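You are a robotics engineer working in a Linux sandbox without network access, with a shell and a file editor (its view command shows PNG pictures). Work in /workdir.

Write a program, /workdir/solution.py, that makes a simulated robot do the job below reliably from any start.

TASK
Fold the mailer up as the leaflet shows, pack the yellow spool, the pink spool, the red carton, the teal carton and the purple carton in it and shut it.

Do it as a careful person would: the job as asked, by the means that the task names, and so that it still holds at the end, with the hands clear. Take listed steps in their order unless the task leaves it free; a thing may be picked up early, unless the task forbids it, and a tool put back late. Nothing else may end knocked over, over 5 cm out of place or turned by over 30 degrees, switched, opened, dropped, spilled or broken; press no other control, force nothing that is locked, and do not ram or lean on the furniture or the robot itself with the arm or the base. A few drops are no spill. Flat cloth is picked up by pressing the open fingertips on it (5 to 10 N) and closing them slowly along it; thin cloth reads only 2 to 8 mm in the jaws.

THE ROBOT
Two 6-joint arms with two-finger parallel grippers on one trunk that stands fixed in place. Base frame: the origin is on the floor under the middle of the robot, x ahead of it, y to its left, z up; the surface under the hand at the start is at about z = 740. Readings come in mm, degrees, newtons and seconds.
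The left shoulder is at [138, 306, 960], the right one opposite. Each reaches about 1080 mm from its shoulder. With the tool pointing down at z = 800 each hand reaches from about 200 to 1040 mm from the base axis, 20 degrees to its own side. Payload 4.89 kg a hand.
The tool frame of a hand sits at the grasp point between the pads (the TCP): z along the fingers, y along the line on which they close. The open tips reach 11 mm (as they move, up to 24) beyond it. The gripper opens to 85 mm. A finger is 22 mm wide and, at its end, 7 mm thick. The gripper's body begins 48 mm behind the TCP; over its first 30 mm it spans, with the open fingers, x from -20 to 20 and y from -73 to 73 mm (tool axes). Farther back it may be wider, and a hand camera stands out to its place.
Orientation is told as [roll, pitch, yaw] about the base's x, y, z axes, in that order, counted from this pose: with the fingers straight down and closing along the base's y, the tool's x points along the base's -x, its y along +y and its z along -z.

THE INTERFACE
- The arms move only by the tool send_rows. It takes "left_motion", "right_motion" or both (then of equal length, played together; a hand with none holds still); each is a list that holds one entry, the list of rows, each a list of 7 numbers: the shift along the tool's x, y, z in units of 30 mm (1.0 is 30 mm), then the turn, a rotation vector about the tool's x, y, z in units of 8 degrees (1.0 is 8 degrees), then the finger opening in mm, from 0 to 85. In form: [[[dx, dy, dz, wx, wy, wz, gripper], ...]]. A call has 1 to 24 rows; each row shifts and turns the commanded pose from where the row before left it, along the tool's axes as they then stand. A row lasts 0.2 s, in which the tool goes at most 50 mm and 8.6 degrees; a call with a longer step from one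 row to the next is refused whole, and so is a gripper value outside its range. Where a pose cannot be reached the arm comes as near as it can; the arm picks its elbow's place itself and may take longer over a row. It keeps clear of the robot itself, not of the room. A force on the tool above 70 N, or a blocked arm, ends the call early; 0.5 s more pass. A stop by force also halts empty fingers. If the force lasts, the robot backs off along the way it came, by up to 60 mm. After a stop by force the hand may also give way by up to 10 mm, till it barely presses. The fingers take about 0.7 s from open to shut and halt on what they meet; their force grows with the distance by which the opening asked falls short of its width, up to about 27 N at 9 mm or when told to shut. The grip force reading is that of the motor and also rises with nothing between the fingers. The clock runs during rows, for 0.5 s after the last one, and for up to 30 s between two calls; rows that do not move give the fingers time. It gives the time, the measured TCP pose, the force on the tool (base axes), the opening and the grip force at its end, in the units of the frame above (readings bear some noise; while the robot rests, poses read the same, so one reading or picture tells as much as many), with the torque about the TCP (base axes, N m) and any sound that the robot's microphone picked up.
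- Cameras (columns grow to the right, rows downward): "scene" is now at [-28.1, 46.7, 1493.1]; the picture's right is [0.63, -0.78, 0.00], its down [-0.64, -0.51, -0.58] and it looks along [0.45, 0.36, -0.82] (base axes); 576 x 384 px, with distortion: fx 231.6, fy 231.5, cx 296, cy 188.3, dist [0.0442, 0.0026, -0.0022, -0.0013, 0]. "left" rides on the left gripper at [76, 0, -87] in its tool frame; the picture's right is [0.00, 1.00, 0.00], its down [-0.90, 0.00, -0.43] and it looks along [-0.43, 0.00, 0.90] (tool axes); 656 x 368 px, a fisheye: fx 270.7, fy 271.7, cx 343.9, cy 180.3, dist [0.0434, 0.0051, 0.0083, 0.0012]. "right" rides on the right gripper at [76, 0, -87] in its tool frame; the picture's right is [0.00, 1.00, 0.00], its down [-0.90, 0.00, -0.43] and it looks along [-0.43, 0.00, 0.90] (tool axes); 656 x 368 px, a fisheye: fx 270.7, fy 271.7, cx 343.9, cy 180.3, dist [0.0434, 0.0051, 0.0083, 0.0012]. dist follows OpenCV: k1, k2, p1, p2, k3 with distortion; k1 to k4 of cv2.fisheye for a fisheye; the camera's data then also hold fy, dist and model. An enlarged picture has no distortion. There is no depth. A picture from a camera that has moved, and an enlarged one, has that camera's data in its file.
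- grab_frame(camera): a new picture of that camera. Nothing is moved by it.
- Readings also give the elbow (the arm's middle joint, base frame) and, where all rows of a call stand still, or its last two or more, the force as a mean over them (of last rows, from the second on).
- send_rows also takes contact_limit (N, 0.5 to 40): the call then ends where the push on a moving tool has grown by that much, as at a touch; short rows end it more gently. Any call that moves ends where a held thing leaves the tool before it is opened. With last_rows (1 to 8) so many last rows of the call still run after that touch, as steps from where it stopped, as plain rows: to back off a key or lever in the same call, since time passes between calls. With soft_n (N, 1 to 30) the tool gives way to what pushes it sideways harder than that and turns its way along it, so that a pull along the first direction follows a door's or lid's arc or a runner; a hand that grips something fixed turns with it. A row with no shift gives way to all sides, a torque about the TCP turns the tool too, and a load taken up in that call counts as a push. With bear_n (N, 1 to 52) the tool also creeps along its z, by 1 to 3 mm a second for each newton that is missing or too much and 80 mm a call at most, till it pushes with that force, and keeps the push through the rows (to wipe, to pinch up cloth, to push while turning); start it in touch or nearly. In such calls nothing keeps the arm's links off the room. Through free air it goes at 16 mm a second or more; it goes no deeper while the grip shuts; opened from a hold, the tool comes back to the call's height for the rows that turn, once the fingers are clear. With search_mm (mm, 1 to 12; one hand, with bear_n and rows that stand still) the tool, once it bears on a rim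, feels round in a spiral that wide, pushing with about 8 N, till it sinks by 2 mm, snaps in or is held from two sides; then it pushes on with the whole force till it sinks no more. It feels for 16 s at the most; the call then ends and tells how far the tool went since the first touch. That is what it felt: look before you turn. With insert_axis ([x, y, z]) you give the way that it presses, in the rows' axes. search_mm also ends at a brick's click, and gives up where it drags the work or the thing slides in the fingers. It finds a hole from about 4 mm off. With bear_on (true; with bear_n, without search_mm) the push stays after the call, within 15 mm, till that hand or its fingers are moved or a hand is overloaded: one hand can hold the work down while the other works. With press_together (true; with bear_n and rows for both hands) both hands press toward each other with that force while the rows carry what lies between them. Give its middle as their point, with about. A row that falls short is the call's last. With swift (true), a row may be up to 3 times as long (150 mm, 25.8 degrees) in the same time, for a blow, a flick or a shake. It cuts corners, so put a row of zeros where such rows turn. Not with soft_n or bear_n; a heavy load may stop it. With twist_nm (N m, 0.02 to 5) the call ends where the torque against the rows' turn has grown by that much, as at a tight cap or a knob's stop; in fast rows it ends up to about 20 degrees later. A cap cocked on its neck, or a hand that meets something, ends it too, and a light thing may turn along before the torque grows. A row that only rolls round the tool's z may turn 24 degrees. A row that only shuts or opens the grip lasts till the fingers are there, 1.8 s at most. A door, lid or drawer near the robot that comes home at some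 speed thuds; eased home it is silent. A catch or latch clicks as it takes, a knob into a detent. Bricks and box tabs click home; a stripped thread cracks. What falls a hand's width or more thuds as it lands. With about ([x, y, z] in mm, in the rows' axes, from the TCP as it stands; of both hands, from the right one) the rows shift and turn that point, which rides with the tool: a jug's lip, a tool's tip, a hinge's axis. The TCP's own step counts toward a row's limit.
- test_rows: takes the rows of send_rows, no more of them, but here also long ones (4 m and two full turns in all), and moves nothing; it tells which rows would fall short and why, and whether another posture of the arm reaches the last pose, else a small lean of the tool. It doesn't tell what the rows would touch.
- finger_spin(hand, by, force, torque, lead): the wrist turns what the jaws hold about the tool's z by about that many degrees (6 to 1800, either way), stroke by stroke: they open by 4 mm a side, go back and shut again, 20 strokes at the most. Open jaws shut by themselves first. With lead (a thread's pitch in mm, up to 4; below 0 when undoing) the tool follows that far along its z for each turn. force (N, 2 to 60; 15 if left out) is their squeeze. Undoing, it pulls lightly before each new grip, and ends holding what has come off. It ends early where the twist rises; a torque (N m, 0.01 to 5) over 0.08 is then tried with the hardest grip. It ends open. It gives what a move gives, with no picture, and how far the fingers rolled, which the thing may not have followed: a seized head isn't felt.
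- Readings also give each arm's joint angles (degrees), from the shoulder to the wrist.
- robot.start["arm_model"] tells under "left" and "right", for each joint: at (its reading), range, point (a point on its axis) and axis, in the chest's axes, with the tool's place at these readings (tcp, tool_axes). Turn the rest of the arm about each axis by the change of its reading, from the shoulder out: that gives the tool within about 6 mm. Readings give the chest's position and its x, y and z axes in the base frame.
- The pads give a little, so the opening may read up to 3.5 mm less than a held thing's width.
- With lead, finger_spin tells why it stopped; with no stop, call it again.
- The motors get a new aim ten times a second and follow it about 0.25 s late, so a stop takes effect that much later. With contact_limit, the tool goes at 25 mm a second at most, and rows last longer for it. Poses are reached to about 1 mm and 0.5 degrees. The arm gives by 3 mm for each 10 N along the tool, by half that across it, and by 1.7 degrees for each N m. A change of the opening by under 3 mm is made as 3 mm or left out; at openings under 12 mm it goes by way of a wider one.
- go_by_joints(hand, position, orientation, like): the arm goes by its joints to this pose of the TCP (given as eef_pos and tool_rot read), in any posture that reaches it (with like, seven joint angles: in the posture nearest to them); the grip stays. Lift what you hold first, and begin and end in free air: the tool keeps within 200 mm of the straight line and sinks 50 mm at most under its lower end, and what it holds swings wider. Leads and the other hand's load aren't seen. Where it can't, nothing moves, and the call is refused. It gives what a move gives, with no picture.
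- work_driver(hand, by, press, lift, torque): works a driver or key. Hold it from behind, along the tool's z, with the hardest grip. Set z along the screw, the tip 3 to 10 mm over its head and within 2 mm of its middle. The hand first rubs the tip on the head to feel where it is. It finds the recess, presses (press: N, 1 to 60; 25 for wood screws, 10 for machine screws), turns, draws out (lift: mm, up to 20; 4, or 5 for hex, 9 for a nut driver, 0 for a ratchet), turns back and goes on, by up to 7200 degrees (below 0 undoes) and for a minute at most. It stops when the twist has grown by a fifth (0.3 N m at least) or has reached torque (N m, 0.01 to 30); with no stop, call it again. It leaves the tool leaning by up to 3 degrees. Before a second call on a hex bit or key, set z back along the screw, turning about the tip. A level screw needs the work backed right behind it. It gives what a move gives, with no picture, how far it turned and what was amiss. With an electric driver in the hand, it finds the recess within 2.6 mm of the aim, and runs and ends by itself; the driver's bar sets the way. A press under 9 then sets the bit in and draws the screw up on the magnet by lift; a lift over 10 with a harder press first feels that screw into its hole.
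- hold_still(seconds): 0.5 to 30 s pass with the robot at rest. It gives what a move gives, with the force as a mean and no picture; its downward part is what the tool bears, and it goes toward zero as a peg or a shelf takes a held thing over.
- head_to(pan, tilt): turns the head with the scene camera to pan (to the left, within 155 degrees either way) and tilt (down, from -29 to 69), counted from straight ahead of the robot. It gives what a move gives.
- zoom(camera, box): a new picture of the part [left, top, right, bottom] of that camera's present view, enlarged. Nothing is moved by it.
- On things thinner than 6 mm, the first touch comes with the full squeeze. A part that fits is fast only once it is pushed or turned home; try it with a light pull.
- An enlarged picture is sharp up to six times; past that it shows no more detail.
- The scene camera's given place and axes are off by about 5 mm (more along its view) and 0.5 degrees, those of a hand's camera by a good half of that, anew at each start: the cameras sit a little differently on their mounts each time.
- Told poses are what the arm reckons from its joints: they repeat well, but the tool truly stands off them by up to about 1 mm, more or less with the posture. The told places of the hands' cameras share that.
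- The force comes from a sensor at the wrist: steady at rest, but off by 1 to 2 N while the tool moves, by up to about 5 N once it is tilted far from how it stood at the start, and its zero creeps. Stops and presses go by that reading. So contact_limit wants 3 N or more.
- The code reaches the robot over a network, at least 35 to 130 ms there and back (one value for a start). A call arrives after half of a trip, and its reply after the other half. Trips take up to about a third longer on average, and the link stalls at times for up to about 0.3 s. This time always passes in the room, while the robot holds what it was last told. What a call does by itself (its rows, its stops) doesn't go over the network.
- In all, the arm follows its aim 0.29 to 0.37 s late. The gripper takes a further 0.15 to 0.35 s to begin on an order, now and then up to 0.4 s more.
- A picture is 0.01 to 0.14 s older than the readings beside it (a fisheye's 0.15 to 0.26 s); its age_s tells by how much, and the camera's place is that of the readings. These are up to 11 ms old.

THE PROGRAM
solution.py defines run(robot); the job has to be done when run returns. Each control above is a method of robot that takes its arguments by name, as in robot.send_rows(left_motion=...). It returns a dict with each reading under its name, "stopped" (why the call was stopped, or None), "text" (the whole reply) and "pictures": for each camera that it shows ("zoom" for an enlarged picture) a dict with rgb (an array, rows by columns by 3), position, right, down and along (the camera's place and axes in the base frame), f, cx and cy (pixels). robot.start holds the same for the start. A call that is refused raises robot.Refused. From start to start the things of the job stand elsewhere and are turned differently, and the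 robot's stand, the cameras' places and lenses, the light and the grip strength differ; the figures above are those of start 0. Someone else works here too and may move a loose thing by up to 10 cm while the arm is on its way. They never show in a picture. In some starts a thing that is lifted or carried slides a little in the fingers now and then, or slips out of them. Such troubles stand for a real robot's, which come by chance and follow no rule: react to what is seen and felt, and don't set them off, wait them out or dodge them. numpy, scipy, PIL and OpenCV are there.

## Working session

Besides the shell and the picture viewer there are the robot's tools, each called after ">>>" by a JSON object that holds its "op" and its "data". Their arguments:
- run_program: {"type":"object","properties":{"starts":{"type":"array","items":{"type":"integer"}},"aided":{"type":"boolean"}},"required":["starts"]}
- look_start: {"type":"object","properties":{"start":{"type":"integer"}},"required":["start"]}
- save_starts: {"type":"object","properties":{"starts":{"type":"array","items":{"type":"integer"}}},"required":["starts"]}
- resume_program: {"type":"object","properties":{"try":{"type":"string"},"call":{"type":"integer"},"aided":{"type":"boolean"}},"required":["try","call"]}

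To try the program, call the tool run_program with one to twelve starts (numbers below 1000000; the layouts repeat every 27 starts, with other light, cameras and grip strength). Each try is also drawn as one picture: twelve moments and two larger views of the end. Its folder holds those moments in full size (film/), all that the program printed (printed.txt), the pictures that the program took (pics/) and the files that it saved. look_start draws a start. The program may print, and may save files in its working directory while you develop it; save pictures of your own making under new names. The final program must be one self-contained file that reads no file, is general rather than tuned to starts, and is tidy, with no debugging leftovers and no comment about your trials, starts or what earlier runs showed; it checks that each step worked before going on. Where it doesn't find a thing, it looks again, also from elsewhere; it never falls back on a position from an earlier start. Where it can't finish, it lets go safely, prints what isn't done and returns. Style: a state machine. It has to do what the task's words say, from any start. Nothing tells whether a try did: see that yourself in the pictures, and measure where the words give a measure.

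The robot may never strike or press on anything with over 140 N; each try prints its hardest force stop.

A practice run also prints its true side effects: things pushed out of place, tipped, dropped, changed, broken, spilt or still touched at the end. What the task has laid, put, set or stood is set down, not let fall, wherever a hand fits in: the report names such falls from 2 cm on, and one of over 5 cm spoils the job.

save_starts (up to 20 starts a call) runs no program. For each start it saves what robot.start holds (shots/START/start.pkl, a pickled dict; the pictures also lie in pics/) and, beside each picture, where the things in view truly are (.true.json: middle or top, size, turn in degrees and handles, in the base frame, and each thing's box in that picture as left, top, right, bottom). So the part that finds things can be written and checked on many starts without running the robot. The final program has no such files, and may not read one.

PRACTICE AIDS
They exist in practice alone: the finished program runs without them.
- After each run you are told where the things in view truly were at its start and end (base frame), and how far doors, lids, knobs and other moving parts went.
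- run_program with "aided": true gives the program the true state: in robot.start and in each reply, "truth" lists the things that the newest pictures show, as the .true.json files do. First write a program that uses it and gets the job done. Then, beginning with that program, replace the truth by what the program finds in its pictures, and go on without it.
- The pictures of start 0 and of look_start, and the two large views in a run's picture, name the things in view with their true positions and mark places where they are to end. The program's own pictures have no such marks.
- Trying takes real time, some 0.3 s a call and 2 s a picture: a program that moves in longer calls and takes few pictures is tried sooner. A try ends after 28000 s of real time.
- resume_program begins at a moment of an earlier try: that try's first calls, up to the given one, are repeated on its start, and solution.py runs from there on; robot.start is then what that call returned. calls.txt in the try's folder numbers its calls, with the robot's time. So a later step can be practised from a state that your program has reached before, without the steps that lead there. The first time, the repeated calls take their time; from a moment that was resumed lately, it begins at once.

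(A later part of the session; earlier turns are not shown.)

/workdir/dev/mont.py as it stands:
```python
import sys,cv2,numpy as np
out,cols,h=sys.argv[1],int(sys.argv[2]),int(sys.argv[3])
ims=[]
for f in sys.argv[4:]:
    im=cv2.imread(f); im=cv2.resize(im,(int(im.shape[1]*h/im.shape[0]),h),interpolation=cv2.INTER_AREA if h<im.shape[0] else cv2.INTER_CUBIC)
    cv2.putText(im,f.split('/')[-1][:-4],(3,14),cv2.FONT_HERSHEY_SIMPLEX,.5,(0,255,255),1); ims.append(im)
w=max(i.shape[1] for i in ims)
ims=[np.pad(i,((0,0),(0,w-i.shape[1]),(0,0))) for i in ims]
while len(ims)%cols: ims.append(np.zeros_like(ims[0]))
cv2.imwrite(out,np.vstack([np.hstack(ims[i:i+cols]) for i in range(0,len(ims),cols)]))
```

>>> {"op": "run_program", "data": {"starts": [5000,5032,5036,5018,5994,5995,5997,5998,6001,6003,6006,6007]}}

```text
start 5000: the program ran to its end; ended at 832 s after 462 calls; force stops 0; side effects: none; picture: runs/077_start5000/film.png
truly, at the start (base frame, mm): mailer middle [427.0, 375.0, 741.0], turned -94.0 degrees; yellow spool middle [429.0, 692.0, 748.0], turned 7.0 degrees; mailer inside top [429.0, 375.0, 743.0], turned -94.0 degrees; pink spool middle [294.0, 643.0, 748.0], turned -54.0 degrees; red carton middle [362.0, 133.0, 748.0], turned 16.0 degrees; teal carton middle [453.0, 112.0, 748.0], turned -51.0 degrees; purple carton middle [691.0, 163.0, 748.0], turned 179.0 degrees; mailer left side middle [435.0, 500.0, 741.0], turned to 0.0 degrees (shut 90.0, open 0.0); mailer left front ear middle [338.0, 506.0, 741.0], turned to -0.0 degrees (shut 90.0, open 0.0); mailer left back ear middle [530.0, 494.0, 741.0], turned to 0.0 degrees (shut 90.0, open 0.0); mailer front wall middle [332.0, 381.0, 741.0], turned to -0.0 degrees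 (shut 90.0, open 0.0); mailer wall top middle [304.0, 382.0, 741.0], turned to -0.0 degrees (shut 90.0, open 0.0); mailer inner wall middle [278.0, 384.0, 741.0], turned to -0.0 degrees (shut 90.0, open 0.0); mailer back wall middle [523.0, 369.0, 741.0], turned to -0.0 degrees (shut 90.0, open 0.0); mailer right back ear middle [515.0, 244.0, 741.0], turned to 0.0 degrees (shut 90.0, open 0.0); mailer right lid wing middle [609.0, 248.0, 741.0], turned to 0.0 degrees (shut 90.0, open 0.0)
truly, at the end (base frame, mm): mailer middle [490.0, 150.0, 741.0], turned -89.0 degrees
truly, parts that move: mailer left side turns from 90 (shut) to 0 (open) degrees: 0 at the start, 0 to 156.5 on the way, 89.9 at the end; mailer left front ear turns from 90 (shut) to 0 (open) degrees: -0 at the start, -64.4 to 147.3 on the way, 89.6 at the end; mailer left back ear turns from 90 (shut) to 0 (open) degrees: 0 at the start, -64.3 to 166.1 on the way, 89.4 at the end; mailer front wall turns from 90 (shut) to 0 (open) degrees: -0 at the start, -0.1 to 90.5 on the way, 89.4 at the end; mailer wall top turns from 90 (shut) to 0 (open) degrees: -0 at the start, -0 to 97.2 on the way, 83.4 at the end; mailer inner wall turns from 90 (shut) to 0 (open) degrees: -0 at the start, -0 to 108.8 on the way, 95.7 at the end; mailer back wall turns from 90 (shut) to 0 (open) degrees: -0 at the start, -0 to 90.7 on the way, 87.3 at the end; mailer right back ear turns from 90 (shut) to 0 (open) degrees: 0 at the start, -64.6 to 164.9 on the way, 89.4 at the end

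start 5032: the program ran to its end; ended at 771 s after 474 calls; force stops 0; side effects: none; picture: runs/077_start5032/film.png
truly, at the start (base frame, mm): mailer middle [621.0, 28.0, 741.0], turned -140.0 degrees; yellow spool middle [764.0, 200.0, 748.0], turned 169.0 degrees; mailer inside top [622.0, 27.0, 743.0], turned -140.0 degrees; pink spool middle [869.0, 21.0, 748.0], turned -126.0 degrees; red carton middle [511.0, -176.0, 748.0], turned -129.0 degrees; teal carton middle [431.0, -98.0, 748.0], turned 134.0 degrees; purple carton middle [675.0, -332.0, 748.0], turned 163.0 degrees; mailer inner wall middle [525.0, 143.0, 741.0], turned to -0.0 degrees (shut 90.0, open 0.0); mailer wall top middle [542.0, 123.0, 741.0], turned to -0.0 degrees (shut 90.0, open 0.0); mailer front wall middle [560.0, 102.0, 741.0], turned to -0.0 degrees (shut 90.0, open 0.0); mailer left front ear middle [655.0, 183.0, 741.0], turned to -0.0 degrees (shut 90.0, open 0.0); mailer right front ear middle [462.0, 23.0, 741.0], turned to -0.0 degrees (shut 90.0, open 0.0); mailer right lid wing middle [653.0, -191.0, 741.0], turned to 0.0 degrees (shut 90.0, open 0.0); mailer left side middle [718.0, 108.0, 741.0], turned to 0.0 degrees (shut 90.0, open 0.0); mailer right back ear middle [585.0, -125.0, 741.0], turned to 0.0 degrees (shut 90.0, open 0.0); mailer right side middle [524.0, -52.0, 741.0], turned to 0.0 degrees (shut 90.0, open 0.0)
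truly, at the end (base frame, mm): mailer middle [586.0, -75.0, 741.0], turned -113.0 degrees; mailer right side middle [545.0, -168.0, 766.0], turned to 90.2 degrees (shut 90.0, open 0.0); mailer right lid wing middle [551.0, -165.0, 772.0], turned to 90.5 degrees (shut 90.0, open 0.0)
truly, parts that move: mailer inner wall turns from 90 (shut) to 0 (open) degrees: -0 at the start, -0 to 109.5 on the way, 90.9 at the end; mailer wall top turns from 90 (shut) to 0 (open) degrees: -0 at the start, -0 to 97.9 on the way, 88.3 at the end; mailer front wall turns from 90 (shut) to 0 (open) degrees: -0 at the start, -0.1 to 90.7 on the way, 89.4 at the end; mailer left front ear turns from 90 (shut) to 0 (open) degrees: -0 at the start, -65.7 to 142.2 on the way, 89.6 at the end; mailer right front ear turns from 90 (shut) to 0 (open) degrees: -0 at the start, -61.3 to 145.6 on the way, 89.6 at the end; mailer right lid wing turns from 90 (shut) to 0 (open) degrees: 0 at the start, 0 to 156.6 on the way, 90.5 at the end; mailer left side turns from 90 (shut) to 0 (open) degrees: 0 at the start, 0 to 156.9 on the way, 90.2 at the end; mailer right back ear turns from 90 (shut) to 0 (open) degrees: 0 at the start, -61.3 to 166.7 on the way, 89.4 at the end

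start 5036: the program ran to its end; ended at 715 s after 416 calls; force stops 0; side effects: none; picture: runs/077_start5036/film.png
truly, at the start (base frame, mm): mailer middle [426.0, 31.0, 741.0], turned -87.0 degrees; yellow spool middle [546.0, 274.0, 748.0], turned 2.0 degrees; mailer inside top [428.0, 31.0, 743.0], turned -87.0 degrees; pink spool middle [309.0, 229.0, 748.0], turned -6.0 degrees; red carton middle [454.0, -235.0, 748.0], turned -16.0 degrees; teal carton middle [366.0, -307.0, 748.0], turned 8.0 degrees; purple carton middle [548.0, -317.0, 748.0], turned 27.0 degrees; mailer left back ear middle [515.0, 161.0, 741.0], turned to 0.0 degrees (shut 90.0, open 0.0); mailer left lid wing middle [609.0, 155.0, 741.0], turned to 0.0 degrees (shut 90.0, open 0.0); mailer back wall middle [522.0, 35.0, 741.0], turned to -0.0 degrees (shut 90.0, open 0.0); mailer left side middle [420.0, 156.0, 741.0], turned to 0.0 degrees (shut 90.0, open 0.0); mailer right back ear middle [527.0, -90.0, 741.0], turned to 0.0 degrees (shut 90.0, open 0.0); mailer lid middle [612.0, 40.0, 741.0], turned to -0.0 degrees (shut 90.0, open 0.0); mailer right lid wing middle [621.0, -75.0, 741.0], turned to 0.0 degrees (shut 90.0, open 0.0); mailer right side middle [432.0, -95.0, 741.0], turned to 0.0 degrees (shut 90.0, open 0.0); mailer lid flap middle [698.0, 44.0, 741.0], turned to 0.0 degrees (shut 90.0, open 0.0)
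truly, at the end (base frame, mm): mailer middle [463.0, -56.0, 741.0], turned -89.0 degrees; bell sinker middle [405.0, 510.0, 753.0], turned -90.0 degrees; bell sinker middle [405.0, 580.0, 753.0], turned -90.0 degrees; red bead pot middle [515.0, 510.0, 753.0], turned -90.0 degrees; blue swivel pot middle [515.0, 580.0, 753.0], turned -90.0 degrees; bell sinker middle [405.0, 650.0, 753.0], turned -90.0 degrees; mailer right side middle [465.0, -157.0, 766.0], turned to 90.0 degrees (shut 90.0, open 0.0); mailer right lid wing middle [469.0, -152.0, 772.0], turned to 92.9 degrees (shut 90.0, open 0.0); yellow shot pot middle [515.0, 650.0, 753.0], turned -90.0 degrees
truly, parts that move: mailer left back ear turns from 90 (shut) to 0 (open) degrees: 0 at the start, -61.1 to 166 on the way, 90.5 at the end; mailer left lid wing turns from 90 (shut) to 0 (open) degrees: 0 at the start, 0 to 158.5 on the way, 91.9 at the end; mailer back wall turns from 90 (shut) to 0 (open) degrees: -0 at the start, -0.1 to 90.7 on the way, 87.4 at the end; mailer left side turns from 90 (shut) to 0 (open) degrees: 0 at the start, 0 to 155.5 on the way, 89.9 at the end; mailer right back ear turns from 90 (shut) to 0 (open) degrees: 0 at the start, -69.3 to 165.4 on the way, 90.6 at the end; mailer lid turns from 90 (shut) to 0 (open) degrees: -0 at the start, -0 to 92.1 on the way, 92.1 at the end; mailer right lid wing turns from 90 (shut) to 0 (open) degrees: 0 at the start, 0 to 160.3 on the way, 92.9 at the end; mailer right side turns from 90 (shut) to 0 (open) degrees: 0 at the start, 0 to 158 on the way, 90 at the end

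start 5018: the program ran to its end; ended at 924 s after 544 calls; force stops 0; side effects: none; picture: runs/077_start5018/film.png
truly, at the start (base frame, mm): mailer middle [776.0, 58.0, 741.0], turned -159.0 degrees; yellow spool middle [983.0, 252.0, 748.0], turned -49.0 degrees; mailer inside top [776.0, 57.0, 743.0], turned -159.0 degrees; pink spool middle [834.0, 255.0, 748.0], turned 116.0 degrees; red carton middle [553.0, -198.0, 748.0], turned -24.0 degrees; teal carton middle [533.0, -53.0, 748.0], turned 162.0 degrees; purple carton middle [627.0, -153.0, 748.0], turned -162.0 degrees; mailer right lid wing middle [735.0, -159.0, 741.0], turned to 0.0 degrees (shut 90.0, open 0.0); mailer lid flap middle [872.0, -196.0, 741.0], turned to 0.0 degrees (shut 90.0, open 0.0); mailer lid middle [842.0, -116.0, 741.0], turned to -0.0 degrees (shut 90.0, open 0.0); mailer right back ear middle [692.0, -75.0, 741.0], turned to 0.0 degrees (shut 90.0, open 0.0); mailer inner wall middle [723.0, 199.0, 741.0], turned to -0.0 degrees (shut 90.0, open 0.0); mailer wall top middle [732.0, 174.0, 741.0], turned to -0.0 degrees (shut 90.0, open 0.0); mailer back wall middle [810.0, -31.0, 741.0], turned to -0.0 degrees (shut 90.0, open 0.0); mailer front wall middle [742.0, 148.0, 741.0], turned to -0.0 degrees (shut 90.0, open 0.0); mailer left front ear middle [859.0, 194.0, 741.0], turned to -0.0 degrees (shut 90.0, open 0.0)
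truly, at the end (base frame, mm): mailer middle [643.0, -135.0, 741.0], turned -47.0 degrees; mailer wall top middle [592.0, -181.0, 789.0], turned to 93.9 degrees (shut 90.0, open 0.0)
truly, parts that move: mailer right lid wing turns from 90 (shut) to 0 (open) degrees: 0 at the start, 0 to 158.3 on the way, 91.8 at the end; mailer lid flap turns from 90 (shut) to 0 (open) degrees: 0 at the start, 0 to 103.2 on the way, 88.8 at the end; mailer lid turns from 90 (shut) to 0 (open) degrees: -0 at the start, -0 to 90.3 on the way, 90.3 at the end; mailer right back ear turns from 90 (shut) to 0 (open) degrees: 0 at the start, -48.1 to 163.7 on the way, 90.3 at the end; mailer inner wall turns from 90 (shut) to 0 (open) degrees: -0 at the start, -0 to 108.8 on the way, 85.3 at the end; mailer wall top turns from 90 (shut) to 0 (open) degrees: -0 at the start, -0 to 96.8 on the way, 93.9 at the end; mailer back wall turns from 90 (shut) to 0 (open) degrees: -0 at the start, -0 to 90.7 on the way, 87.2 at the end; mailer front wall turns from 90 (shut) to 0 (open) degrees: -0 at the start, -0.1 to 90.7 on the way, 89.4 at the end
Trouble trying to pack the things: the teal carton is not in its place.

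start 5994: the program crashed; ended at 776 s after 455 calls; force stops 0; side effects: none; picture: runs/077_start5994/film.png
truly, at the start (base frame, mm): mailer middle [454.0, 372.0, 741.0], turned -82.0 degrees; yellow spool middle [455.0, 604.0, 748.0], turned 29.0 degrees; mailer inside top [456.0, 372.0, 743.0], turned -82.0 degrees; pink spool middle [425.0, 702.0, 748.0], turned 138.0 degrees; red carton middle [294.0, 209.0, 748.0], turned 8.0 degrees; teal carton middle [610.0, 165.0, 748.0], turned 18.0 degrees; purple carton middle [494.0, 88.0, 748.0], turned -29.0 degrees; mailer left back ear middle [530.0, 510.0, 741.0], turned to 0.0 degrees (shut 90.0, open 0.0); mailer left side middle [436.0, 496.0, 741.0], turned to 0.0 degrees (shut 90.0, open 0.0); mailer left lid wing middle [625.0, 513.0, 741.0], turned to 0.0 degrees (shut 90.0, open 0.0); mailer left front ear middle [340.0, 482.0, 741.0], turned to -0.0 degrees (shut 90.0, open 0.0); mailer back wall middle [549.0, 386.0, 741.0], turned to -0.0 degrees (shut 90.0, open 0.0); mailer lid middle [639.0, 399.0, 741.0], turned to -0.0 degrees (shut 90.0, open 0.0); mailer front wall middle [360.0, 358.0, 741.0], turned to -0.0 degrees (shut 90.0, open 0.0); mailer right front ear middle [376.0, 233.0, 741.0], turned to -0.0 degrees (shut 90.0, open 0.0); mailer wall top middle [332.0, 354.0, 741.0], turned to -0.0 degrees (shut 90.0, open 0.0)
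truly, at the end (base frame, mm): mailer middle [493.0, 171.0, 741.0], turned -88.0 degrees; yellow spool middle [455.0, 604.0, 748.0], turned 29.0 degrees; mailer inside top [495.0, 171.0, 743.0], turned -88.0 degrees; pink spool middle [425.0, 702.0, 748.0], turned 138.0 degrees; red carton middle [495.0, 172.0, 751.0], turned -88.0 degrees; teal carton middle [451.0, 171.0, 751.0], turned -88.0 degrees; purple carton middle [536.0, 170.0, 751.0], turned -88.0 degrees; mailer wall top middle [424.0, 169.0, 790.0], turned to 89.5 degrees (shut 90.0, open 0.0); mailer front wall middle [421.0, 169.0, 766.0], turned to 89.4 degrees (shut 90.0, open 0.0); mailer right side middle [496.0, 70.0, 766.0], turned to 89.4 degrees (shut 90.0, open 0.0); mailer right back ear middle [561.0, 99.0, 766.0], turned to 95.0 degrees (shut 90.0, open 0.0); mailer left side middle [490.0, 273.0, 766.0], turned to 89.4 degrees (shut 90.0, open 0.0); mailer back wall middle [583.0, 174.0, 757.0], turned to 40.4 degrees (shut 90.0, open 0.0); mailer left back ear middle [557.0, 248.0, 766.0], turned to 93.9 degrees (shut 90.0, open 0.0)
truly, parts that move: mailer left back ear turns from 90 (shut) to 0 (open) degrees: 0 at the start, -58.9 to 164.4 on the way, 93.9 at the end; mailer left side turns from 90 (shut) to 0 (open) degrees: 0 at the start, 0 to 154.8 on the way, 89.4 at the end; mailer left lid wing turns from 90 (shut) to 0 (open) degrees: 0 at the start, 0 to 157.4 on the way, 91.3 at the end; mailer left front ear turns from 90 (shut) to 0 (open) degrees: -0 at the start, -59 to 143.9 on the way, 89.6 at the end; mailer back wall turns from 90 (shut) to 0 (open) degrees: -0 at the start, -0.1 to 40.5 on the way, 40.4 at the end; mailer lid turns from 90 (shut) to 0 (open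) degrees: -0 at the start, -0 to 9.8 on the way, 0.5 at the end; mailer front wall turns from 90 (shut) to 0 (open) degrees: -0 at the start, -0.1 to 90.7 on the way, 89.4 at the end; mailer right front ear turns from 90 (shut) to 0 (open) degrees: -0 at the start, -63.5 to 142.3 on the way, 89.6 at the end
Trouble trying to roll over the front wall and lock its tabs: the inner wall is not under the finger.
Trouble trying to pack the things: the teal carton is not in its place.
Trouble trying to make room to work: the teal carton cannot be gripped.
Traceback (most recent call last):
  File "solution.py", line 2260, in run
    Job(robot).run()
    ~~~~~~~~~~~~~~^^
  File "solution.py", line 1551, in run
    state = self.handlers[state]()
  File "solution.py", line 2328, in _w
    def _w(self): _snap(self,name); return f(self)
                  ~~~~~^^^^^^^^^^^
  File "solution.py", line 2324, in _snap
    _SN[_N[0]]=_pk.dumps((name,d,r.errors,{h:tuple(p) for h,p in r.aim.items()},r.unloaded,{h:tuple(p) for h,p in r.parked.items()},r.room.bench.__dict__,r.room.depth,np.packbits(r.room.bare)))
               ~~~~~~~~~^^^^^^^^^^^^^^^^^^^^^^^^^^^^^^^^^^^^^^^^^^^^^^^^^^^^^^^^^^^^^^^^^^^^^^^^^^^^^^^^^^^^^^^^^^^^^^^^^^^^^^^^^^^^^^^^^^^^^^^^^^^^^^^^^^^^^^^^^^^^^^^^^^^^^^^^^^^^^^^^^^^^^^^^^
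_pickle.PicklingError: Can't pickle <class '<run_path>.Pose'>: import of module '<run_path>' failed

start 5995: the program ran to its end; ended at 749 s after 449 calls; force stops 0; side effects: none; picture: runs/077_start5995/film.png
truly, at the start (base frame, mm): mailer middle [646.0, -77.0, 741.0], turned -149.0 degrees; yellow spool middle [834.0, 93.0, 748.0], turned -141.0 degrees; mailer inside top [647.0, -78.0, 743.0], turned -149.0 degrees; pink spool middle [747.0, 143.0, 748.0], turned -74.0 degrees; red carton middle [392.0, -172.0, 748.0], turned -146.0 degrees; teal carton middle [480.0, -215.0, 748.0], turned 124.0 degrees; purple carton middle [436.0, -350.0, 748.0], turned -161.0 degrees; mailer right lid wing middle [645.0, -298.0, 741.0], turned to 0.0 degrees (shut 90.0, open 0.0); mailer right back ear middle [588.0, -223.0, 741.0], turned to 0.0 degrees (shut 90.0, open 0.0); mailer lid flap middle [787.0, -310.0, 741.0], turned to 0.0 degrees (shut 90.0, open 0.0); mailer lid middle [742.0, -237.0, 741.0], turned to -0.0 degrees (shut 90.0, open 0.0); mailer right side middle [539.0, -142.0, 741.0], turned to 0.0 degrees (shut 90.0, open 0.0); mailer back wall middle [696.0, -159.0, 741.0], turned to -0.0 degrees (shut 90.0, open 0.0); mailer inner wall middle [569.0, 52.0, 741.0], turned to -0.0 degrees (shut 90.0, open 0.0); mailer wall top middle [583.0, 29.0, 741.0], turned to -0.0 degrees (shut 90.0, open 0.0); mailer front wall middle [597.0, 5.0, 741.0], turned to -0.0 degrees (shut 90.0, open 0.0)
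truly, at the end (base frame, mm): mailer middle [597.0, -112.0, 741.0], turned -98.0 degrees
truly, parts that move: mailer right lid wing turns from 90 (shut) to 0 (open) degrees: 0 at the start, 0 to 161.8 on the way, 93.9 at the end; mailer right back ear turns from 90 (shut) to 0 (open) degrees: 0 at the start, -68.2 to 165 on the way, 89.4 at the end; mailer lid flap turns from 90 (shut) to 0 (open) degrees: 0 at the start, 0 to 97.3 on the way, 88.5 at the end; mailer lid turns from 90 (shut) to 0 (open) degrees: -0 at the start, -0 to 90.7 on the way, 90.7 at the end; mailer right side turns from 90 (shut) to 0 (open) degrees: 0 at the start, 0 to 157.7 on the way, 90 at the end; mailer back wall turns from 90 (shut) to 0 (open) degrees: -0 at the start, -0 to 90.7 on the way, 87.2 at the end; mailer inner wall turns from 90 (shut) to 0 (open) degrees: -0 at the start, -0 to 108.8 on the way, 92.7 at the end; mailer wall top turns from 90 (shut) to 0 (open) degrees: -0 at the start, -0 to 97.4 on the way, 86.5 at the end

start 5997: the program ran to its end; ended at 775 s after 461 calls; force stops 0; side effects: none; picture: runs/077_start5997/film.png
truly, at the start (base frame, mm): mailer middle [724.0, 4.0, 741.0], turned -153.0 degrees; yellow spool middle [818.0, 252.0, 748.0], turned -46.0 degrees; mailer inside top [725.0, 2.0, 743.0], turned -153.0 degrees; pink spool middle [977.0, 226.0, 748.0], turned 34.0 degrees; red carton middle [639.0, -323.0, 748.0], turned 168.0 degrees; teal carton middle [488.0, -58.0, 748.0], turned 88.0 degrees; purple carton middle [593.0, -181.0, 748.0], turned 99.0 degrees; mailer right lid wing middle [706.0, -217.0, 741.0], turned to 0.0 degrees (shut 90.0, open 0.0); mailer right back ear middle [654.0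, -137.0, 741.0], turned to 0.0 degrees (shut 90.0, open 0.0); mailer inner wall middle [657.0, 138.0, 741.0], turned to -0.0 degrees (shut 90.0, open 0.0); mailer wall top middle [669.0, 114.0, 741.0], turned to -0.0 degrees (shut 90.0, open 0.0); mailer front wall middle [681.0, 90.0, 741.0], turned to -0.0 degrees (shut 90.0, open 0.0); mailer right front ear middle [568.0, 35.0, 741.0], turned to -0.0 degrees (shut 90.0, open 0.0); mailer lid middle [807.0, -163.0, 741.0], turned to -0.0 degrees (shut 90.0, open 0.0); mailer lid flap middle [846.0, -240.0, 741.0], turned to 0.0 degrees (shut 90.0, open 0.0); mailer right side middle [612.0, -52.0, 741.0], turned to 0.0 degrees (shut 90.0, open 0.0)
truly, at the end (base frame, mm): mailer middle [599.0, -64.0, 741.0], turned -114.0 degrees
truly, parts that move: mailer right lid wing turns from 90 (shut) to 0 (open) degrees: 0 at the start, 0 to 159.8 on the way, 92.7 at the end; mailer right back ear turns from 90 (shut) to 0 (open) degrees: 0 at the start, -68 to 167.9 on the way, 89.4 at the end; mailer inner wall turns from 90 (shut) to 0 (open) degrees: -0 at the start, -0 to 124.3 on the way, 92.7 at the end; mailer wall top turns from 90 (shut) to 0 (open) degrees: -0 at the start, -0 to 87.7 on the way, 86.4 at the end; mailer front wall turns from 90 (shut) to 0 (open) degrees: -0 at the start, -0 to 90.6 on the way, 89.4 at the end; mailer right front ear turns from 90 (shut) to 0 (open) degrees: -0 at the start, -68 to 146.3 on the way, 89.6 at the end; mailer lid turns from 90 (shut) to 0 (open) degrees: -0 at the start, -0 to 91.9 on the way, 91.9 at the end; mailer lid flap turns from 90 (shut) to 0 (open) degrees: 0 at the start, 0 to 101.3 on the way, 87.6 at the end

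start 5998: the program ran to its end; ended at 802 s after 464 calls; force stops 0; side effects: none; picture: runs/077_start5998/film.png
truly, at the start (base frame, mm): mailer middle [756.0, 4.0, 741.0], turned -139.0 degrees; yellow spool middle [863.0, 243.0, 748.0], turned -143.0 degrees; mailer inside top [757.0, 3.0, 743.0], turned -139.0 degrees; pink spool middle [912.0, 129.0, 748.0], turned 154.0 degrees; red carton middle [513.0, -62.0, 748.0], turned 120.0 degrees; teal carton middle [549.0, -212.0, 748.0], turned -93.0 degrees; purple carton middle [688.0, -280.0, 748.0], turned 43.0 degrees; mailer inner wall middle [659.0, 118.0, 741.0], turned to -0.0 degrees (shut 90.0, open 0.0); mailer wall top middle [676.0, 98.0, 741.0], turned to -0.0 degrees (shut 90.0, open 0.0); mailer front wall middle [694.0, 77.0, 741.0], turned to -0.0 degrees (shut 90.0, open 0.0); mailer left front ear middle [788.0, 160.0, 741.0], turned to -0.0 degrees (shut 90.0, open 0.0); mailer right front ear middle [597.0, -3.0, 741.0], turned to -0.0 degrees (shut 90.0, open 0.0); mailer right side middle [661.0, -77.0, 741.0], turned to 0.0 degrees (shut 90.0, open 0.0); mailer right back ear middle [723.0, -150.0, 741.0], turned to 0.0 degrees (shut 90.0, open 0.0); mailer left side middle [852.0, 86.0, 741.0], turned to 0.0 degrees (shut 90.0, open 0.0); mailer right lid wing middle [791.0, -214.0, 741.0], turned to 0.0 degrees (shut 90.0, open 0.0)
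truly, at the end (base frame, mm): mailer middle [591.0, -108.0, 741.0], turned -100.0 degrees
truly, parts that move: mailer inner wall turns from 90 (shut) to 0 (open) degrees: -0 at the start, -0 to 109.2 on the way, 85.3 at the end; mailer wall top turns from 90 (shut) to 0 (open) degrees: -0 at the start, -0 to 97.4 on the way, 93.8 at the end; mailer front wall turns from 90 (shut) to 0 (open) degrees: -0 at the start, -0.1 to 90.7 on the way, 89.4 at the end; mailer left front ear turns from 90 (shut) to 0 (open) degrees: -0 at the start, -65.3 to 143.7 on the way, 89.6 at the end; mailer right front ear turns from 90 (shut) to 0 (open) degrees: -0 at the start, -64.8 to 144.3 on the way, 89.6 at the end; mailer right side turns from 90 (shut) to 0 (open) degrees: 0 at the start, 0 to 156.7 on the way, 90.1 at the end; mailer right back ear turns from 90 (shut) to 0 (open) degrees: 0 at the start, -64.8 to 165.5 on the way, 89.4 at the end; mailer left side turns from 90 (shut) to 0 (open) degrees: 0 at the start, 0 to 156.8 on the way, 90.1 at the end

start 6001: the program ran to its end; ended at 683 s after 410 calls; force stops 0; side effects: none; picture: runs/077_start6001/film.png
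truly, at the start (base frame, mm): mailer middle [592.0, 5.0, 741.0], turned -106.0 degrees; yellow spool middle [690.0, 253.0, 748.0], turned 87.0 degrees; mailer inside top [593.0, 4.0, 743.0], turned -106.0 degrees; pink spool middle [618.0, 339.0, 748.0], turned -31.0 degrees; red carton middle [456.0, -227.0, 748.0], turned -123.0 degrees; teal carton middle [598.0, -313.0, 748.0], turned 172.0 degrees; purple carton middle [727.0, -289.0, 748.0], turned 61.0 degrees; mailer left front ear middle [533.0, 152.0, 741.0], turned to -0.0 degrees (shut 90.0, open 0.0); mailer left side middle [627.0, 125.0, 741.0], turned to 0.0 degrees (shut 90.0, open 0.0); mailer left back ear middle [718.0, 99.0, 741.0], turned to 0.0 degrees (shut 90.0, open 0.0); mailer front wall middle [500.0, 31.0, 741.0], turned to -0.0 degrees (shut 90.0, open 0.0); mailer right back ear middle [649.0, -142.0, 741.0], turned to 0.0 degrees (shut 90.0, open 0.0); mailer right lid wing middle [742.0, -158.0, 741.0], turned to 0.0 degrees (shut 90.0, open 0.0); mailer wall top middle [473.0, 39.0, 741.0], turned to -0.0 degrees (shut 90.0, open 0.0); mailer inner wall middle [448.0, 46.0, 741.0], turned to -0.0 degrees (shut 90.0, open 0.0); mailer right side middle [557.0, -116.0, 741.0], turned to 0.0 degrees (shut 90.0, open 0.0)
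truly, at the end (base frame, mm): mailer middle [560.0, -4.0, 741.0], turned -142.0 degrees; bell sinker middle [505.0, 510.0, 753.0], turned -90.0 degrees; bell sinker middle [505.0, 580.0, 753.0], turned -90.0 degrees; red bead pot middle [615.0, 510.0, 753.0], turned -90.0 degrees; bell sinker middle [505.0, 650.0, 753.0], turned -90.0 degrees
truly, parts that move: mailer left front ear turns from 90 (shut) to 0 (open) degrees: -0 at the start, -63.4 to 145.1 on the way, 89.6 at the end; mailer left side turns from 90 (shut) to 0 (open) degrees: 0 at the start, 0 to 156.3 on the way, 89.4 at the end; mailer left back ear turns from 90 (shut) to 0 (open) degrees: 0 at the start, -63.4 to 164.3 on the way, 89.4 at the end; mailer front wall turns from 90 (shut) to 0 (open) degrees: -0 at the start, -0.1 to 90.6 on the way, 89.4 at the end; mailer right back ear turns from 90 (shut) to 0 (open) degrees: 0 at the start, -68 to 165.3 on the way, 89.4 at the end; mailer right lid wing turns from 90 (shut) to 0 (open) degrees: 0 at the start, 0 to 161 on the way, 93.4 at the end; mailer wall top turns from 90 (shut) to 0 (open) degrees: -0 at the start, -0 to 93.4 on the way, 92 at the end; mailer inner wall turns from 90 (shut) to 0 (open) degrees: -0 at the start, -0 to 121.5 on the way, 87.1 at the end

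start 6003: the program ran to its end; ended at 762 s after 424 calls; force stops 0; side effects: none; picture: runs/077_start6003/film.png
truly, at the start (base frame, mm): mailer middle [722.0, -98.0, 741.0], turned -112.0 degrees; yellow spool middle [734.0, 134.0, 748.0], turned 34.0 degrees; mailer inside top [723.0, -99.0, 743.0], turned -112.0 degrees; pink spool middle [786.0, 273.0, 748.0], turned -106.0 degrees; red carton middle [417.0, -195.0, 748.0], turned -58.0 degrees; teal carton middle [429.0, -308.0, 748.0], turned -12.0 degrees; purple carton middle [473.0, -82.0, 748.0], turned 134.0 degrees; mailer left front ear middle [678.0, 55.0, 741.0], turned to -0.0 degrees (shut 90.0, open 0.0); mailer right back ear middle [764.0, -250.0, 741.0], turned to 0.0 degrees (shut 90.0, open 0.0); mailer right side middle [675.0, -215.0, 741.0], turned to 0.0 degrees (shut 90.0, open 0.0); mailer left side middle [769.0, 19.0, 741.0], turned to 0.0 degrees (shut 90.0, open 0.0); mailer right lid wing middle [855.0, -275.0, 741.0], turned to 0.0 degrees (shut 90.0, open 0.0); mailer right front ear middle [585.0, -178.0, 741.0], turned to -0.0 degrees (shut 90.0, open 0.0); mailer inner wall middle [583.0, -42.0, 741.0], turned to -0.0 degrees (shut 90.0, open 0.0); mailer wall top middle [608.0, -52.0, 741.0], turned to -0.0 degrees (shut 90.0, open 0.0); mailer front wall middle [633.0, -62.0, 741.0], turned to -0.0 degrees (shut 90.0, open 0.0)
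truly, at the end (base frame, mm): mailer middle [608.0, -111.0, 741.0], turned -100.0 degrees
truly, parts that move: mailer left front ear turns from 90 (shut) to 0 (open) degrees: -0 at the start, -67.9 to 144.9 on the way, 89.6 at the end; mailer right back ear turns from 90 (shut) to 0 (open) degrees: 0 at the start, -54.9 to 166.1 on the way, 90.2 at the end; mailer right side turns from 90 (shut) to 0 (open) degrees: 0 at the start, 0 to 153.7 on the way, 89.1 at the end; mailer left side turns from 90 (shut) to 0 (open) degrees: 0 at the start, 0 to 157.6 on the way, 89.1 at the end; mailer right lid wing turns from 90 (shut) to 0 (open) degrees: 0 at the start, 0 to 153.8 on the way, 89.2 at the end; mailer right front ear turns from 90 (shut) to 0 (open) degrees: -0 at the start, -55 to 145.2 on the way, 89.6 at the end; mailer inner wall turns from 90 (shut) to 0 (open) degrees: -0 at the start, -0 to 127.5 on the way, 93.6 at the end; mailer wall top turns from 90 (shut) to 0 (open) degrees: -0 at the start, -0 to 87.1 on the way, 85.6 at the end

start 6006: the program ran to its end; ended at 842 s after 487 calls; force stops 0; side effects: none; picture: runs/077_start6006/film.png
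truly, at the start (base frame, mm): mailer middle [587.0, 353.0, 741.0], turned -54.0 degrees; yellow spool middle [507.0, 595.0, 748.0], turned -47.0 degrees; mailer inside top [588.0, 354.0, 743.0], turned -54.0 degrees; pink spool middle [371.0, 529.0, 748.0], turned -120.0 degrees; red carton middle [579.0, 55.0, 748.0], turned -107.0 degrees; teal carton middle [431.0, 72.0, 748.0], turned 156.0 degrees; purple carton middle [758.0, 126.0, 748.0], turned -62.0 degrees; mailer right front ear middle [582.0, 194.0, 741.0], turned to -0.0 degrees (shut 90.0, open 0.0); mailer left side middle [513.0, 455.0, 741.0], turned to 0.0 degrees (shut 90.0, open 0.0); mailer inner wall middle [466.0, 265.0, 741.0], turned to -0.0 degrees (shut 90.0, open 0.0); mailer wall top middle [487.0, 281.0, 741.0], turned to -0.0 degrees (shut 90.0, open 0.0); mailer left back ear middle [590.0, 510.0, 741.0], turned to 0.0 degrees (shut 90.0, open 0.0); mailer left front ear middle [434.0, 397.0, 741.0], turned to -0.0 degrees (shut 90.0, open 0.0); mailer front wall middle [509.0, 297.0, 741.0], turned to -0.0 degrees (shut 90.0, open 0.0); mailer right side middle [661.0, 251.0, 741.0], turned to 0.0 degrees (shut 90.0, open 0.0); mailer left lid wing middle [672.0, 557.0, 741.0], turned to 0.0 degrees (shut 90.0, open 0.0)
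truly, at the end (base frame, mm): mailer left side middle [518.0, 221.0, 766.0], turned to 90.0 degrees (shut 90.0, open 0.0); mailer left lid wing middle [523.0, 216.0, 771.0], turned to 93.0 degrees (shut 90.0, open 0.0)
truly, parts that move: mailer right front ear turns from 90 (shut) to 0 (open) degrees: -0 at the start, -66.6 to 143.3 on the way, 89.6 at the end; mailer left side turns from 90 (shut) to 0 (open) degrees: 0 at the start, 0 to 157.7 on the way, 90 at the end; mailer inner wall turns from 90 (shut) to 0 (open) degrees: -0 at the start, -0 to 109.4 on the way, 90.1 at the end; mailer wall top turns from 90 (shut) to 0 (open) degrees: -0 at the start, -0 to 97.3 on the way, 89 at the end; mailer left back ear turns from 90 (shut) to 0 (open) degrees: 0 at the start, -68.3 to 167.3 on the way, 89.4 at the end; mailer left front ear turns from 90 (shut) to 0 (open) degrees: -0 at the start, -68.3 to 146.1 on the way, 89.6 at the end; mailer front wall turns from 90 (shut) to 0 (open) degrees: -0 at the start, -0.1 to 90.6 on the way, 89.4 at the end; mailer right side turns from 90 (shut) to 0 (open) degrees: 0 at the start, 0 to 157.2 on the way, 90 at the end
Trouble trying to pack the things: stopped in row 17 (left hand): the held thing left the tool; the commanded pose is now the measured one.

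start 6007: the program ran to its end; ended at 778 s after 457 calls; force stops 0; side effects: none; picture: runs/077_start6007/film.png
truly, at the start (base frame, mm): mailer middle [704.0, -7.0, 741.0], turned -134.0 degrees; yellow spool middle [965.0, 266.0, 748.0], turned 64.0 degrees; mailer inside top [705.0, -8.0, 743.0], turned -134.0 degrees; pink spool middle [854.0, 248.0, 748.0], turned 90.0 degrees; red carton middle [436.0, -21.0, 748.0], turned 25.0 degrees; teal carton middle [478.0, -113.0, 748.0], turned 70.0 degrees; purple carton middle [420.0, -201.0, 748.0], turned -24.0 degrees; mailer right back ear middle [684.0, -163.0, 741.0], turned to 0.0 degrees (shut 90.0, open 0.0); mailer right side middle [616.0, -96.0, 741.0], turned to 0.0 degrees (shut 90.0, open 0.0); mailer right lid wing middle [758.0, -221.0, 741.0], turned to 0.0 degrees (shut 90.0, open 0.0); mailer left front ear middle [722.0, 151.0, 741.0], turned to -0.0 degrees (shut 90.0, open 0.0); mailer right front ear middle [546.0, -28.0, 741.0], turned to -0.0 degrees (shut 90.0, open 0.0); mailer back wall middle [772.0, -74.0, 741.0], turned to -0.0 degrees (shut 90.0, open 0.0); mailer inner wall middle [596.0, 98.0, 741.0], turned to -0.0 degrees (shut 90.0, open 0.0); mailer left side middle [792.0, 83.0, 741.0], turned to 0.0 degrees (shut 90.0, open 0.0); mailer lid middle [837.0, -137.0, 741.0], turned to -0.0 degrees (shut 90.0, open 0.0)
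truly, at the end (base frame, mm): mailer middle [599.0, -67.0, 741.0], turned -112.0 degrees
truly, parts that move: mailer right back ear turns from 90 (shut) to 0 (open) degrees: 0 at the start, -64.4 to 165.5 on the way, 89.4 at the end; mailer right side turns from 90 (shut) to 0 (open) degrees: 0 at the start, 0 to 156.5 on the way, 90 at the end; mailer right lid wing turns from 90 (shut) to 0 (open) degrees: 0 at the start, 0 to 161.1 on the way, 93.5 at the end; mailer left front ear turns from 90 (shut) to 0 (open) degrees: -0 at the start, -54.3 to 145.5 on the way, 89.6 at the end; mailer right front ear turns from 90 (shut) to 0 (open) degrees: -0 at the start, -64.5 to 145.4 on the way, 89.6 at the end; mailer back wall turns from 90 (shut) to 0 (open) degrees: -0 at the start, -0 to 90.7 on the way, 87.1 at the end; mailer inner wall turns from 90 (shut) to 0 (open) degrees: -0 at the start, -0 to 108.8 on the way, 90.5 at the end; mailer left side turns from 90 (shut) to 0 (open) degrees: 0 at the start, 0 to 153.5 on the way, 89.8 at the end
```

```bash
cd /workdir; dev/ends 077 300; grep -c . runs/077_start*/log.txt | head -0; grep -H "!! FAILED\|drag_item" runs/077_start*/log.txt | cut -c10-200; for f in runs/077_start*/log.txt; do grep -A1 "set_down.*" $f | grep "fit teal" | tail -1; done
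```

```text
start5018/log.txt:!! FAILED pack_item the teal carton is not in its place
start5994/log.txt:!! FAILED fold_front the inner wall is not under the finger
start5994/log.txt:!! FAILED pack_item the teal carton is not in its place
start5994/log.txt:!! FAILED lay_flat the teal carton cannot be gripped
start5994/log.txt:!! FAILED recover the teal carton cannot be gripped
start5994/log.txt:!! FAILED arrange the teal carton cannot be gripped
start6006/log.txt:!! FAILED pack_item stopped in row 17 (left hand): the held thing left the tool; the commanded pose is now the measured one
   fit teal carton right [458.5 147.9  92. ] 0.69 
   fit teal carton right [ 618.3 -158.9  132. ] 0.28 
   fit teal carton right [551.7 -60.   64. ] 0.5 
   fit teal carton left [425.5 -56.4  92. ] 0.38 
   fit teal carton right [449.2 171.   92. ] 0.32 
   fit teal carton right [ 562.3 -105.3   84. ] 0.44 
   fit teal carton right [570.7 -51.9  64. ] 0.61 
   fit teal carton right [556.9 -99.6  84. ] 0.51 
   fit teal carton right [540.6  22.5  36. ] 0.71 
   fit teal carton right [ 575.1 -106.3   80. ] 0.42 
   fit teal carton left [509.  114.4 104. ] 0.66 
   fit teal carton right [570.1 -54.7  68. ] 0.59 
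```

View /tmp/m.png

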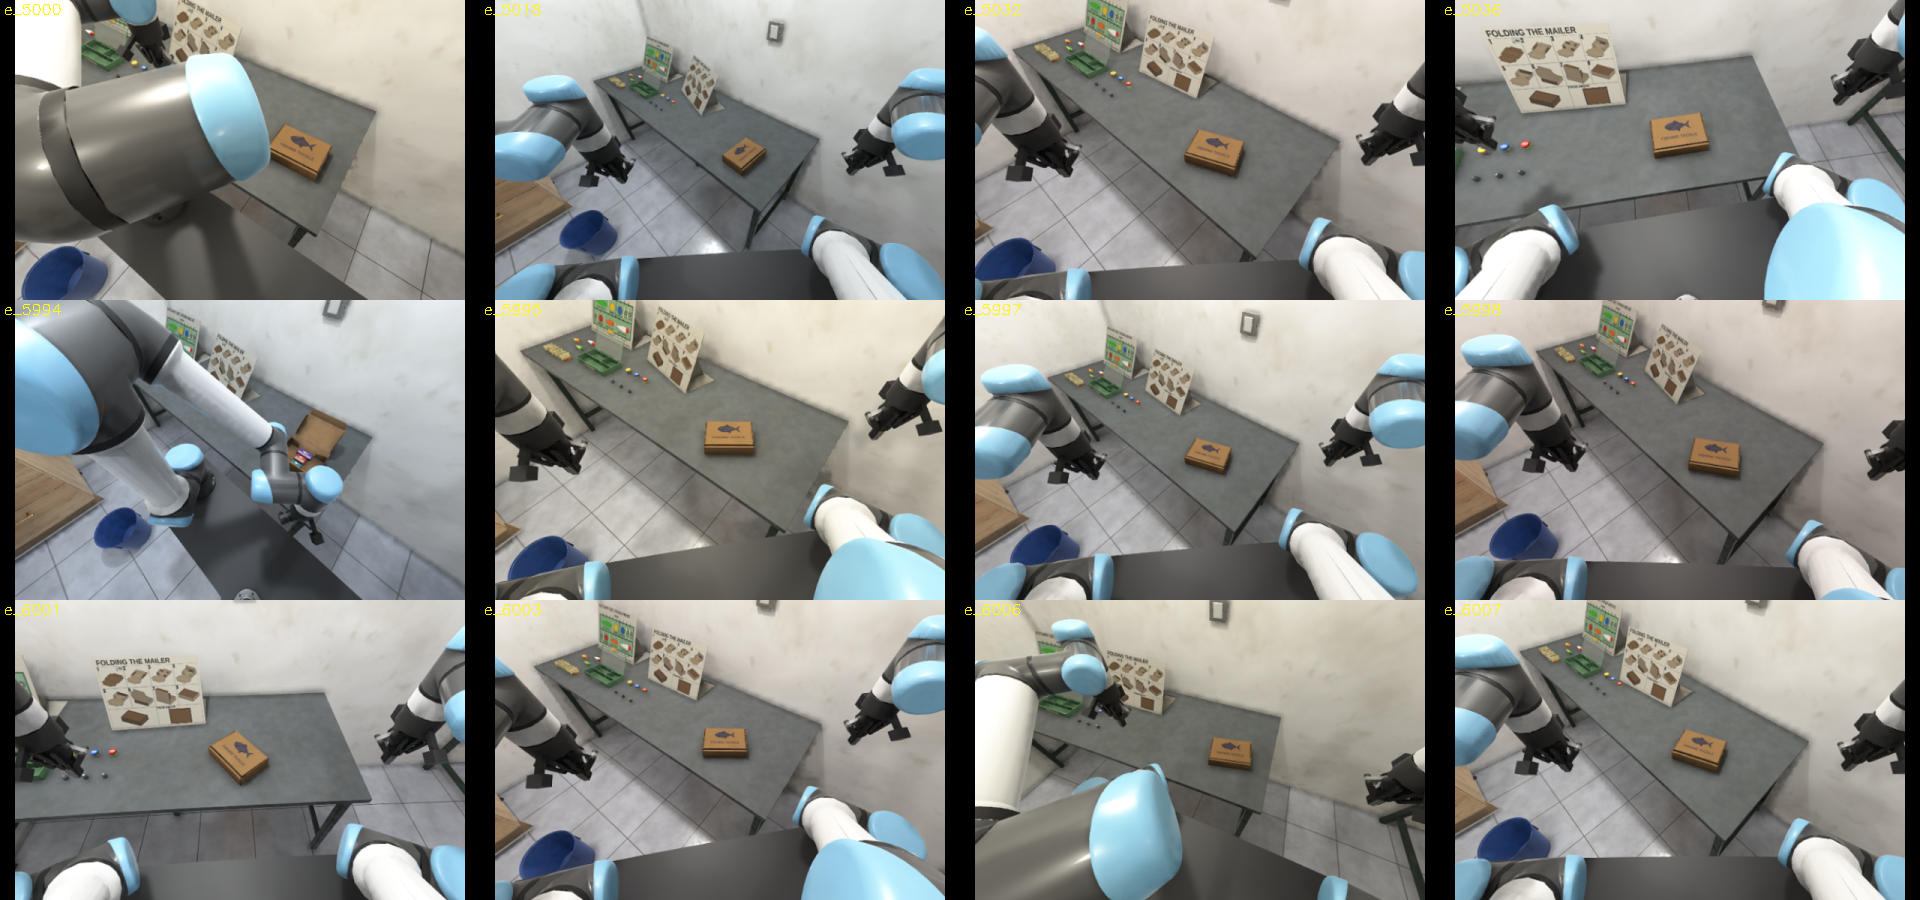

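```bash
cd /workdir; for s in 5994 5018; do echo == $s; sed -n '/FAILED pack_item the teal/,$p' runs/077_start$s/log.txt | head -60 | cut -c1-170; done
```

```text
== 5994
!! FAILED pack_item the teal carton is not in its place
  434 722.1 let_go:1633 l[-414.  -160.   300.4] F[-0.1 -0.2 -0.2] w0.0 |  
  435 724.8 let_go:1633 r[ -0.4 -37.7 100.3] F[ 0.2 -0.7 -0.9] w80.9 |  
## arrange call 435 t 724.8 cpu 96
  @ locate [490.9 171.2 -88.5] err None tilt None share 0.71 | 
## search_item teal carton call 437 t 724.8 cpu 96
## recover teal carton call 440 t 724.8 cpu 99
  441 730.5 park:1622 l[-413.7 -159.6  289.7] F[ 0.1 -0.2 -0.2] w0.0 |  
  442 735.2 look_over:1747 r[ 199.2 -240.   108.5] F[-0.  -1.2  0.1] w85.2 |  
  444 739.0 look_over:1747 r[ 189.8 -285.6  108.5] F[ 0.4  1.  -0.9] w85.2 |  
  446 744.4 look_over:1747 r[ 132.2 -250.9  108.4] F[-0.8 -0.8  0.7] w85.2 |  
   fallen teal carton [198.   37.  816.5] 60 90 truth None
## lay_flat teal carton left call 447 t 744.4 cpu 107
  448 758.6 park:1622 r[ 467.  -183.7  289.7] F[ 0.3 -0.3 -0.4] w0.0 |  
  449 763.3 lay_flat:2015 l[ 125.9 -297.   152.5] F[-0.4  0.3 -0.2] w38.7 |  
  450 764.2 take:1835 l[ 126.2 -297.1  117. ] F[0.8 0.2 0.6] w38.7 |  
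  451 766.7 take:1838 l[ 126.3 -296.8   72.6] F[0.6 0.2 0.4] w38.7 |  
  452 769.0 take:1840 l[ 126.3 -296.8   72.6] F[0.6 0.2 0.3] w12.0 |  
  453 771.1 take:1842 l[ 125.7 -296.    72.6] F[ 0.3 -0.   0.4] w38.7 |  
!! FAILED lay_flat the teal carton cannot be gripped
!! FAILED recover the teal carton cannot be gripped
!! FAILED arrange the teal carton cannot be gripped
  454 773.8 let_go:1633 l[ 126.  -296.6  100.4] F[ 0.6 -0.   0.2] w60.8 |  
  455 775.9 let_go:1633 r[ 466.9 -183.9  299.5] F[-0.3  0.1 -0.4] w0.0 |  
== 5018
!! FAILED pack_item the teal carton is not in its place
  449 742.6 let_go:1633 l[-540.5   50.5  299.5] F[ 0.2 -0.1 -0.7] w0.0 |  
  450 745.1 let_go:1633 r[ -0.3 -36.  100.1] F[-0.5  0.2 -0.3] w81.3 |  
## arrange call 450 t 745.1 cpu 105
  @ locate [ 644.7 -134.3  -47.9] err None tilt None share 0.81 | 
## search_item teal carton call 452 t 745.1 cpu 105
## recover teal carton call 455 t 745.1 cpu 107
  456 752.3 look_over:1747 r[ 33.6 -20.8 109. ] F[ 0.1 -0.1 -1.1] w85.1 |  
  458 757.8 look_over:1747 r[-11.9 -70.9 108.5] F[0.7 0.2 1.5] w85.1 |  
  460 761.7 look_over:1747 r[-33.1 -29.7 109. ] F[-0.8 -0.4 -0.6] w85.1 |  
   fallen teal carton [ 617.7 -158.2  752.5] 131 0 truth None
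## check_contents call 461 t 761.7 cpu 108
  462 767.3 look_over:1747 r[  1.5   4.  177.8] F[-0.1 -0.4 -2.1] w0.0 |  
  @ locate [ 645.5 -134.5  -47.9] err None tilt None share 0.84 | 
   fit purple carton right [ 679.7 -102.6  132. ] 0.0 
   fit purple carton scene [ 679.7 -104.6  132. ] 0.75 
   fit red carton right [ 647.7 -130.7  128. ] 0.75 
   fit teal carton right [ 618.5 -158.4  132. ] 0.81 
## pack_item call 465 t 767.3 cpu 111
## put_aside yellow spool call 465 t 767.3 cpu 111
## pick yellow spool call 465 t 767.3 cpu 116
  466 779.5 park:1622 r[  -6.8 -433.   288.3] F[0.6 1.9 2.5] w0.0 |  
  467 785.1 pick:1823 l[-60.3 511.4  80.3] F[ 0.  -0.8 -0.7] w72.0 |  
   fit yellow spool left [985. 254.   0.] 0.9 
  469 787.2 pick:1826 l[-58.5 513.3  24.9] F[ 0.1 -0.1  0.6] w72.0 |  
   fit yellow spool left [985. 254.   0.] 0.9 
  471 788.3 take:1835 l[-58.5 513.3  24.9] F[ 0.  -0.1  0.6] w72.0 |  
  472 790.0 take:1838 l[-58.5 513.4   0.8] F[-0.2  0.3  0.7] w72.0 |  
  473 792.6 take:1840 l[-58.4 513.2   2.5] F[-0.1 -0.3  3.8] w49.6 |  
  474 793.7 take:1847 l[-58.4 513.   12.2] F[0.5 0.5 0.3] w49.6 |  
   items yellow[985. 254.   0.]
  475 798.3 carry:1870 l[-66.5 406.   12.8] F[ 0.6  0.3 -0.3] w49.6 |  
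  476 799.2 set_down:1877 l[-66.6 406.   12.7] F[-0.1  0.1  0. ] w49.6 |  
  477 800.6 lower:1059 l[-66.3 406.2   2.5] F[-1.3 -0.3  3.3] w49.6 |  
  478 802.9 set_down:1884 l[-66.4 406.    0.7] F[-0.6 -0.   1.5] w57.6 |  
  479 804.9 set_down:1886 l[-66.2 406.3  84.7] F[-0.4  0.5  0.7] w57.6 |  
   items yellow[901.1 188.    0. ]
## pick yellow spool call 479 t 804.9 cpu 119
  480 807.1 pick:1823 l[-67.6 404.7  78.7] F[-0.1  0.1  1. ] w72.8 |  
   fit yellow spool left [899.1 189.    0. ] 0.89 
  482 809.2 pick:1826 l[-69.6 404.2  22.5] F[-0.2  0.6  0. ] w72.8 |  
   fit yellow spool left [899.1 189.    0. ] 0.88 
  484 810.3 take:1835 l[-69.7 404.1  22.6] F[-0.4  0.3  0.2] w72.8 |  
  485 812.1 take:1838 l[-69.6 404.2  -1.2] F[-0.2  0.3  0.3] w72.8 |  
  486 814.6 take:1840 l[-69.6 404.3  -1.1] F[0.1 0.6 0.7] w49.6 |  
  487 815.6 take:1847 l[-69.8 404.   10.7] F[-0.2  0.2  0. ] w49.6 |  
   items yellow[899.1 189.    0. ]
  488 820.5 carry:1870 l[-59.2   0.1  58.4] F[-0.3  0.8 -0.3] w49.6 |  
  @ locate [ 645.6 -134.8  -48.3] err None tilt None share 0.81 | 
  491 822.2 set_down:1877 l[-59.5   0.   58.3] F[ 0.4 -0.2 -0.2] w49.6 |  
  492 825.3 lower:1059 l[-59.3   0.1   2.3] F[ 0.1 -0.5  0.2] w49.6 |  
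  493 827.3 set_down:1884 l[-59.3   0.1   2.3] F[ 0.1 -0.3  0.2] w57.6 |  
  494 829.2 set_down:1886 l[-59.1   0.3  85.7] F[ 0.4 -0.9 -0.7] w57.6 |  
   fit yellow spool left [607.1 -90.1   0. ] 0.8 
   items yellow[607.1 -90.1   0. ] red[ 650.8 -131.1  -52.3] teal[ 618.4 -158.6  -48.9] purple[ 678.9 -105.2  -48.3]
## pack_item call 495 t 829.2 cpu 120
## pick pink spool call 495 t 829.2 cpu 120
  496 834.0 pick:1823 l[-163.7  444.1   79.1] F[ 0.  -0.8  0.2] w72.3 |  
   fit pink spool left [868. 284.   0.] 0.88 
  498 836.1 pick:1826 l[-163.6  444.1   22.9] F[0.2 0.2 0.2] w72.3 |  
```

```bash
cd /workdir && python3 dev/mont.py /tmp/m.png 3 330 $(dev/pic 077 5994 433 438 439 440 443 445); dev/pic 077 5994 433 438 439 440 443 445
```

```text
/workdir/runs/077_start5994/pics/476_right.png
/workdir/runs/077_start5994/pics/482_scene.png
/workdir/runs/077_start5994/pics/483_left.png
/workdir/runs/077_start5994/pics/484_right.png
/workdir/runs/077_start5994/pics/487_right.png
/workdir/runs/077_start5994/pics/489_right.png
```

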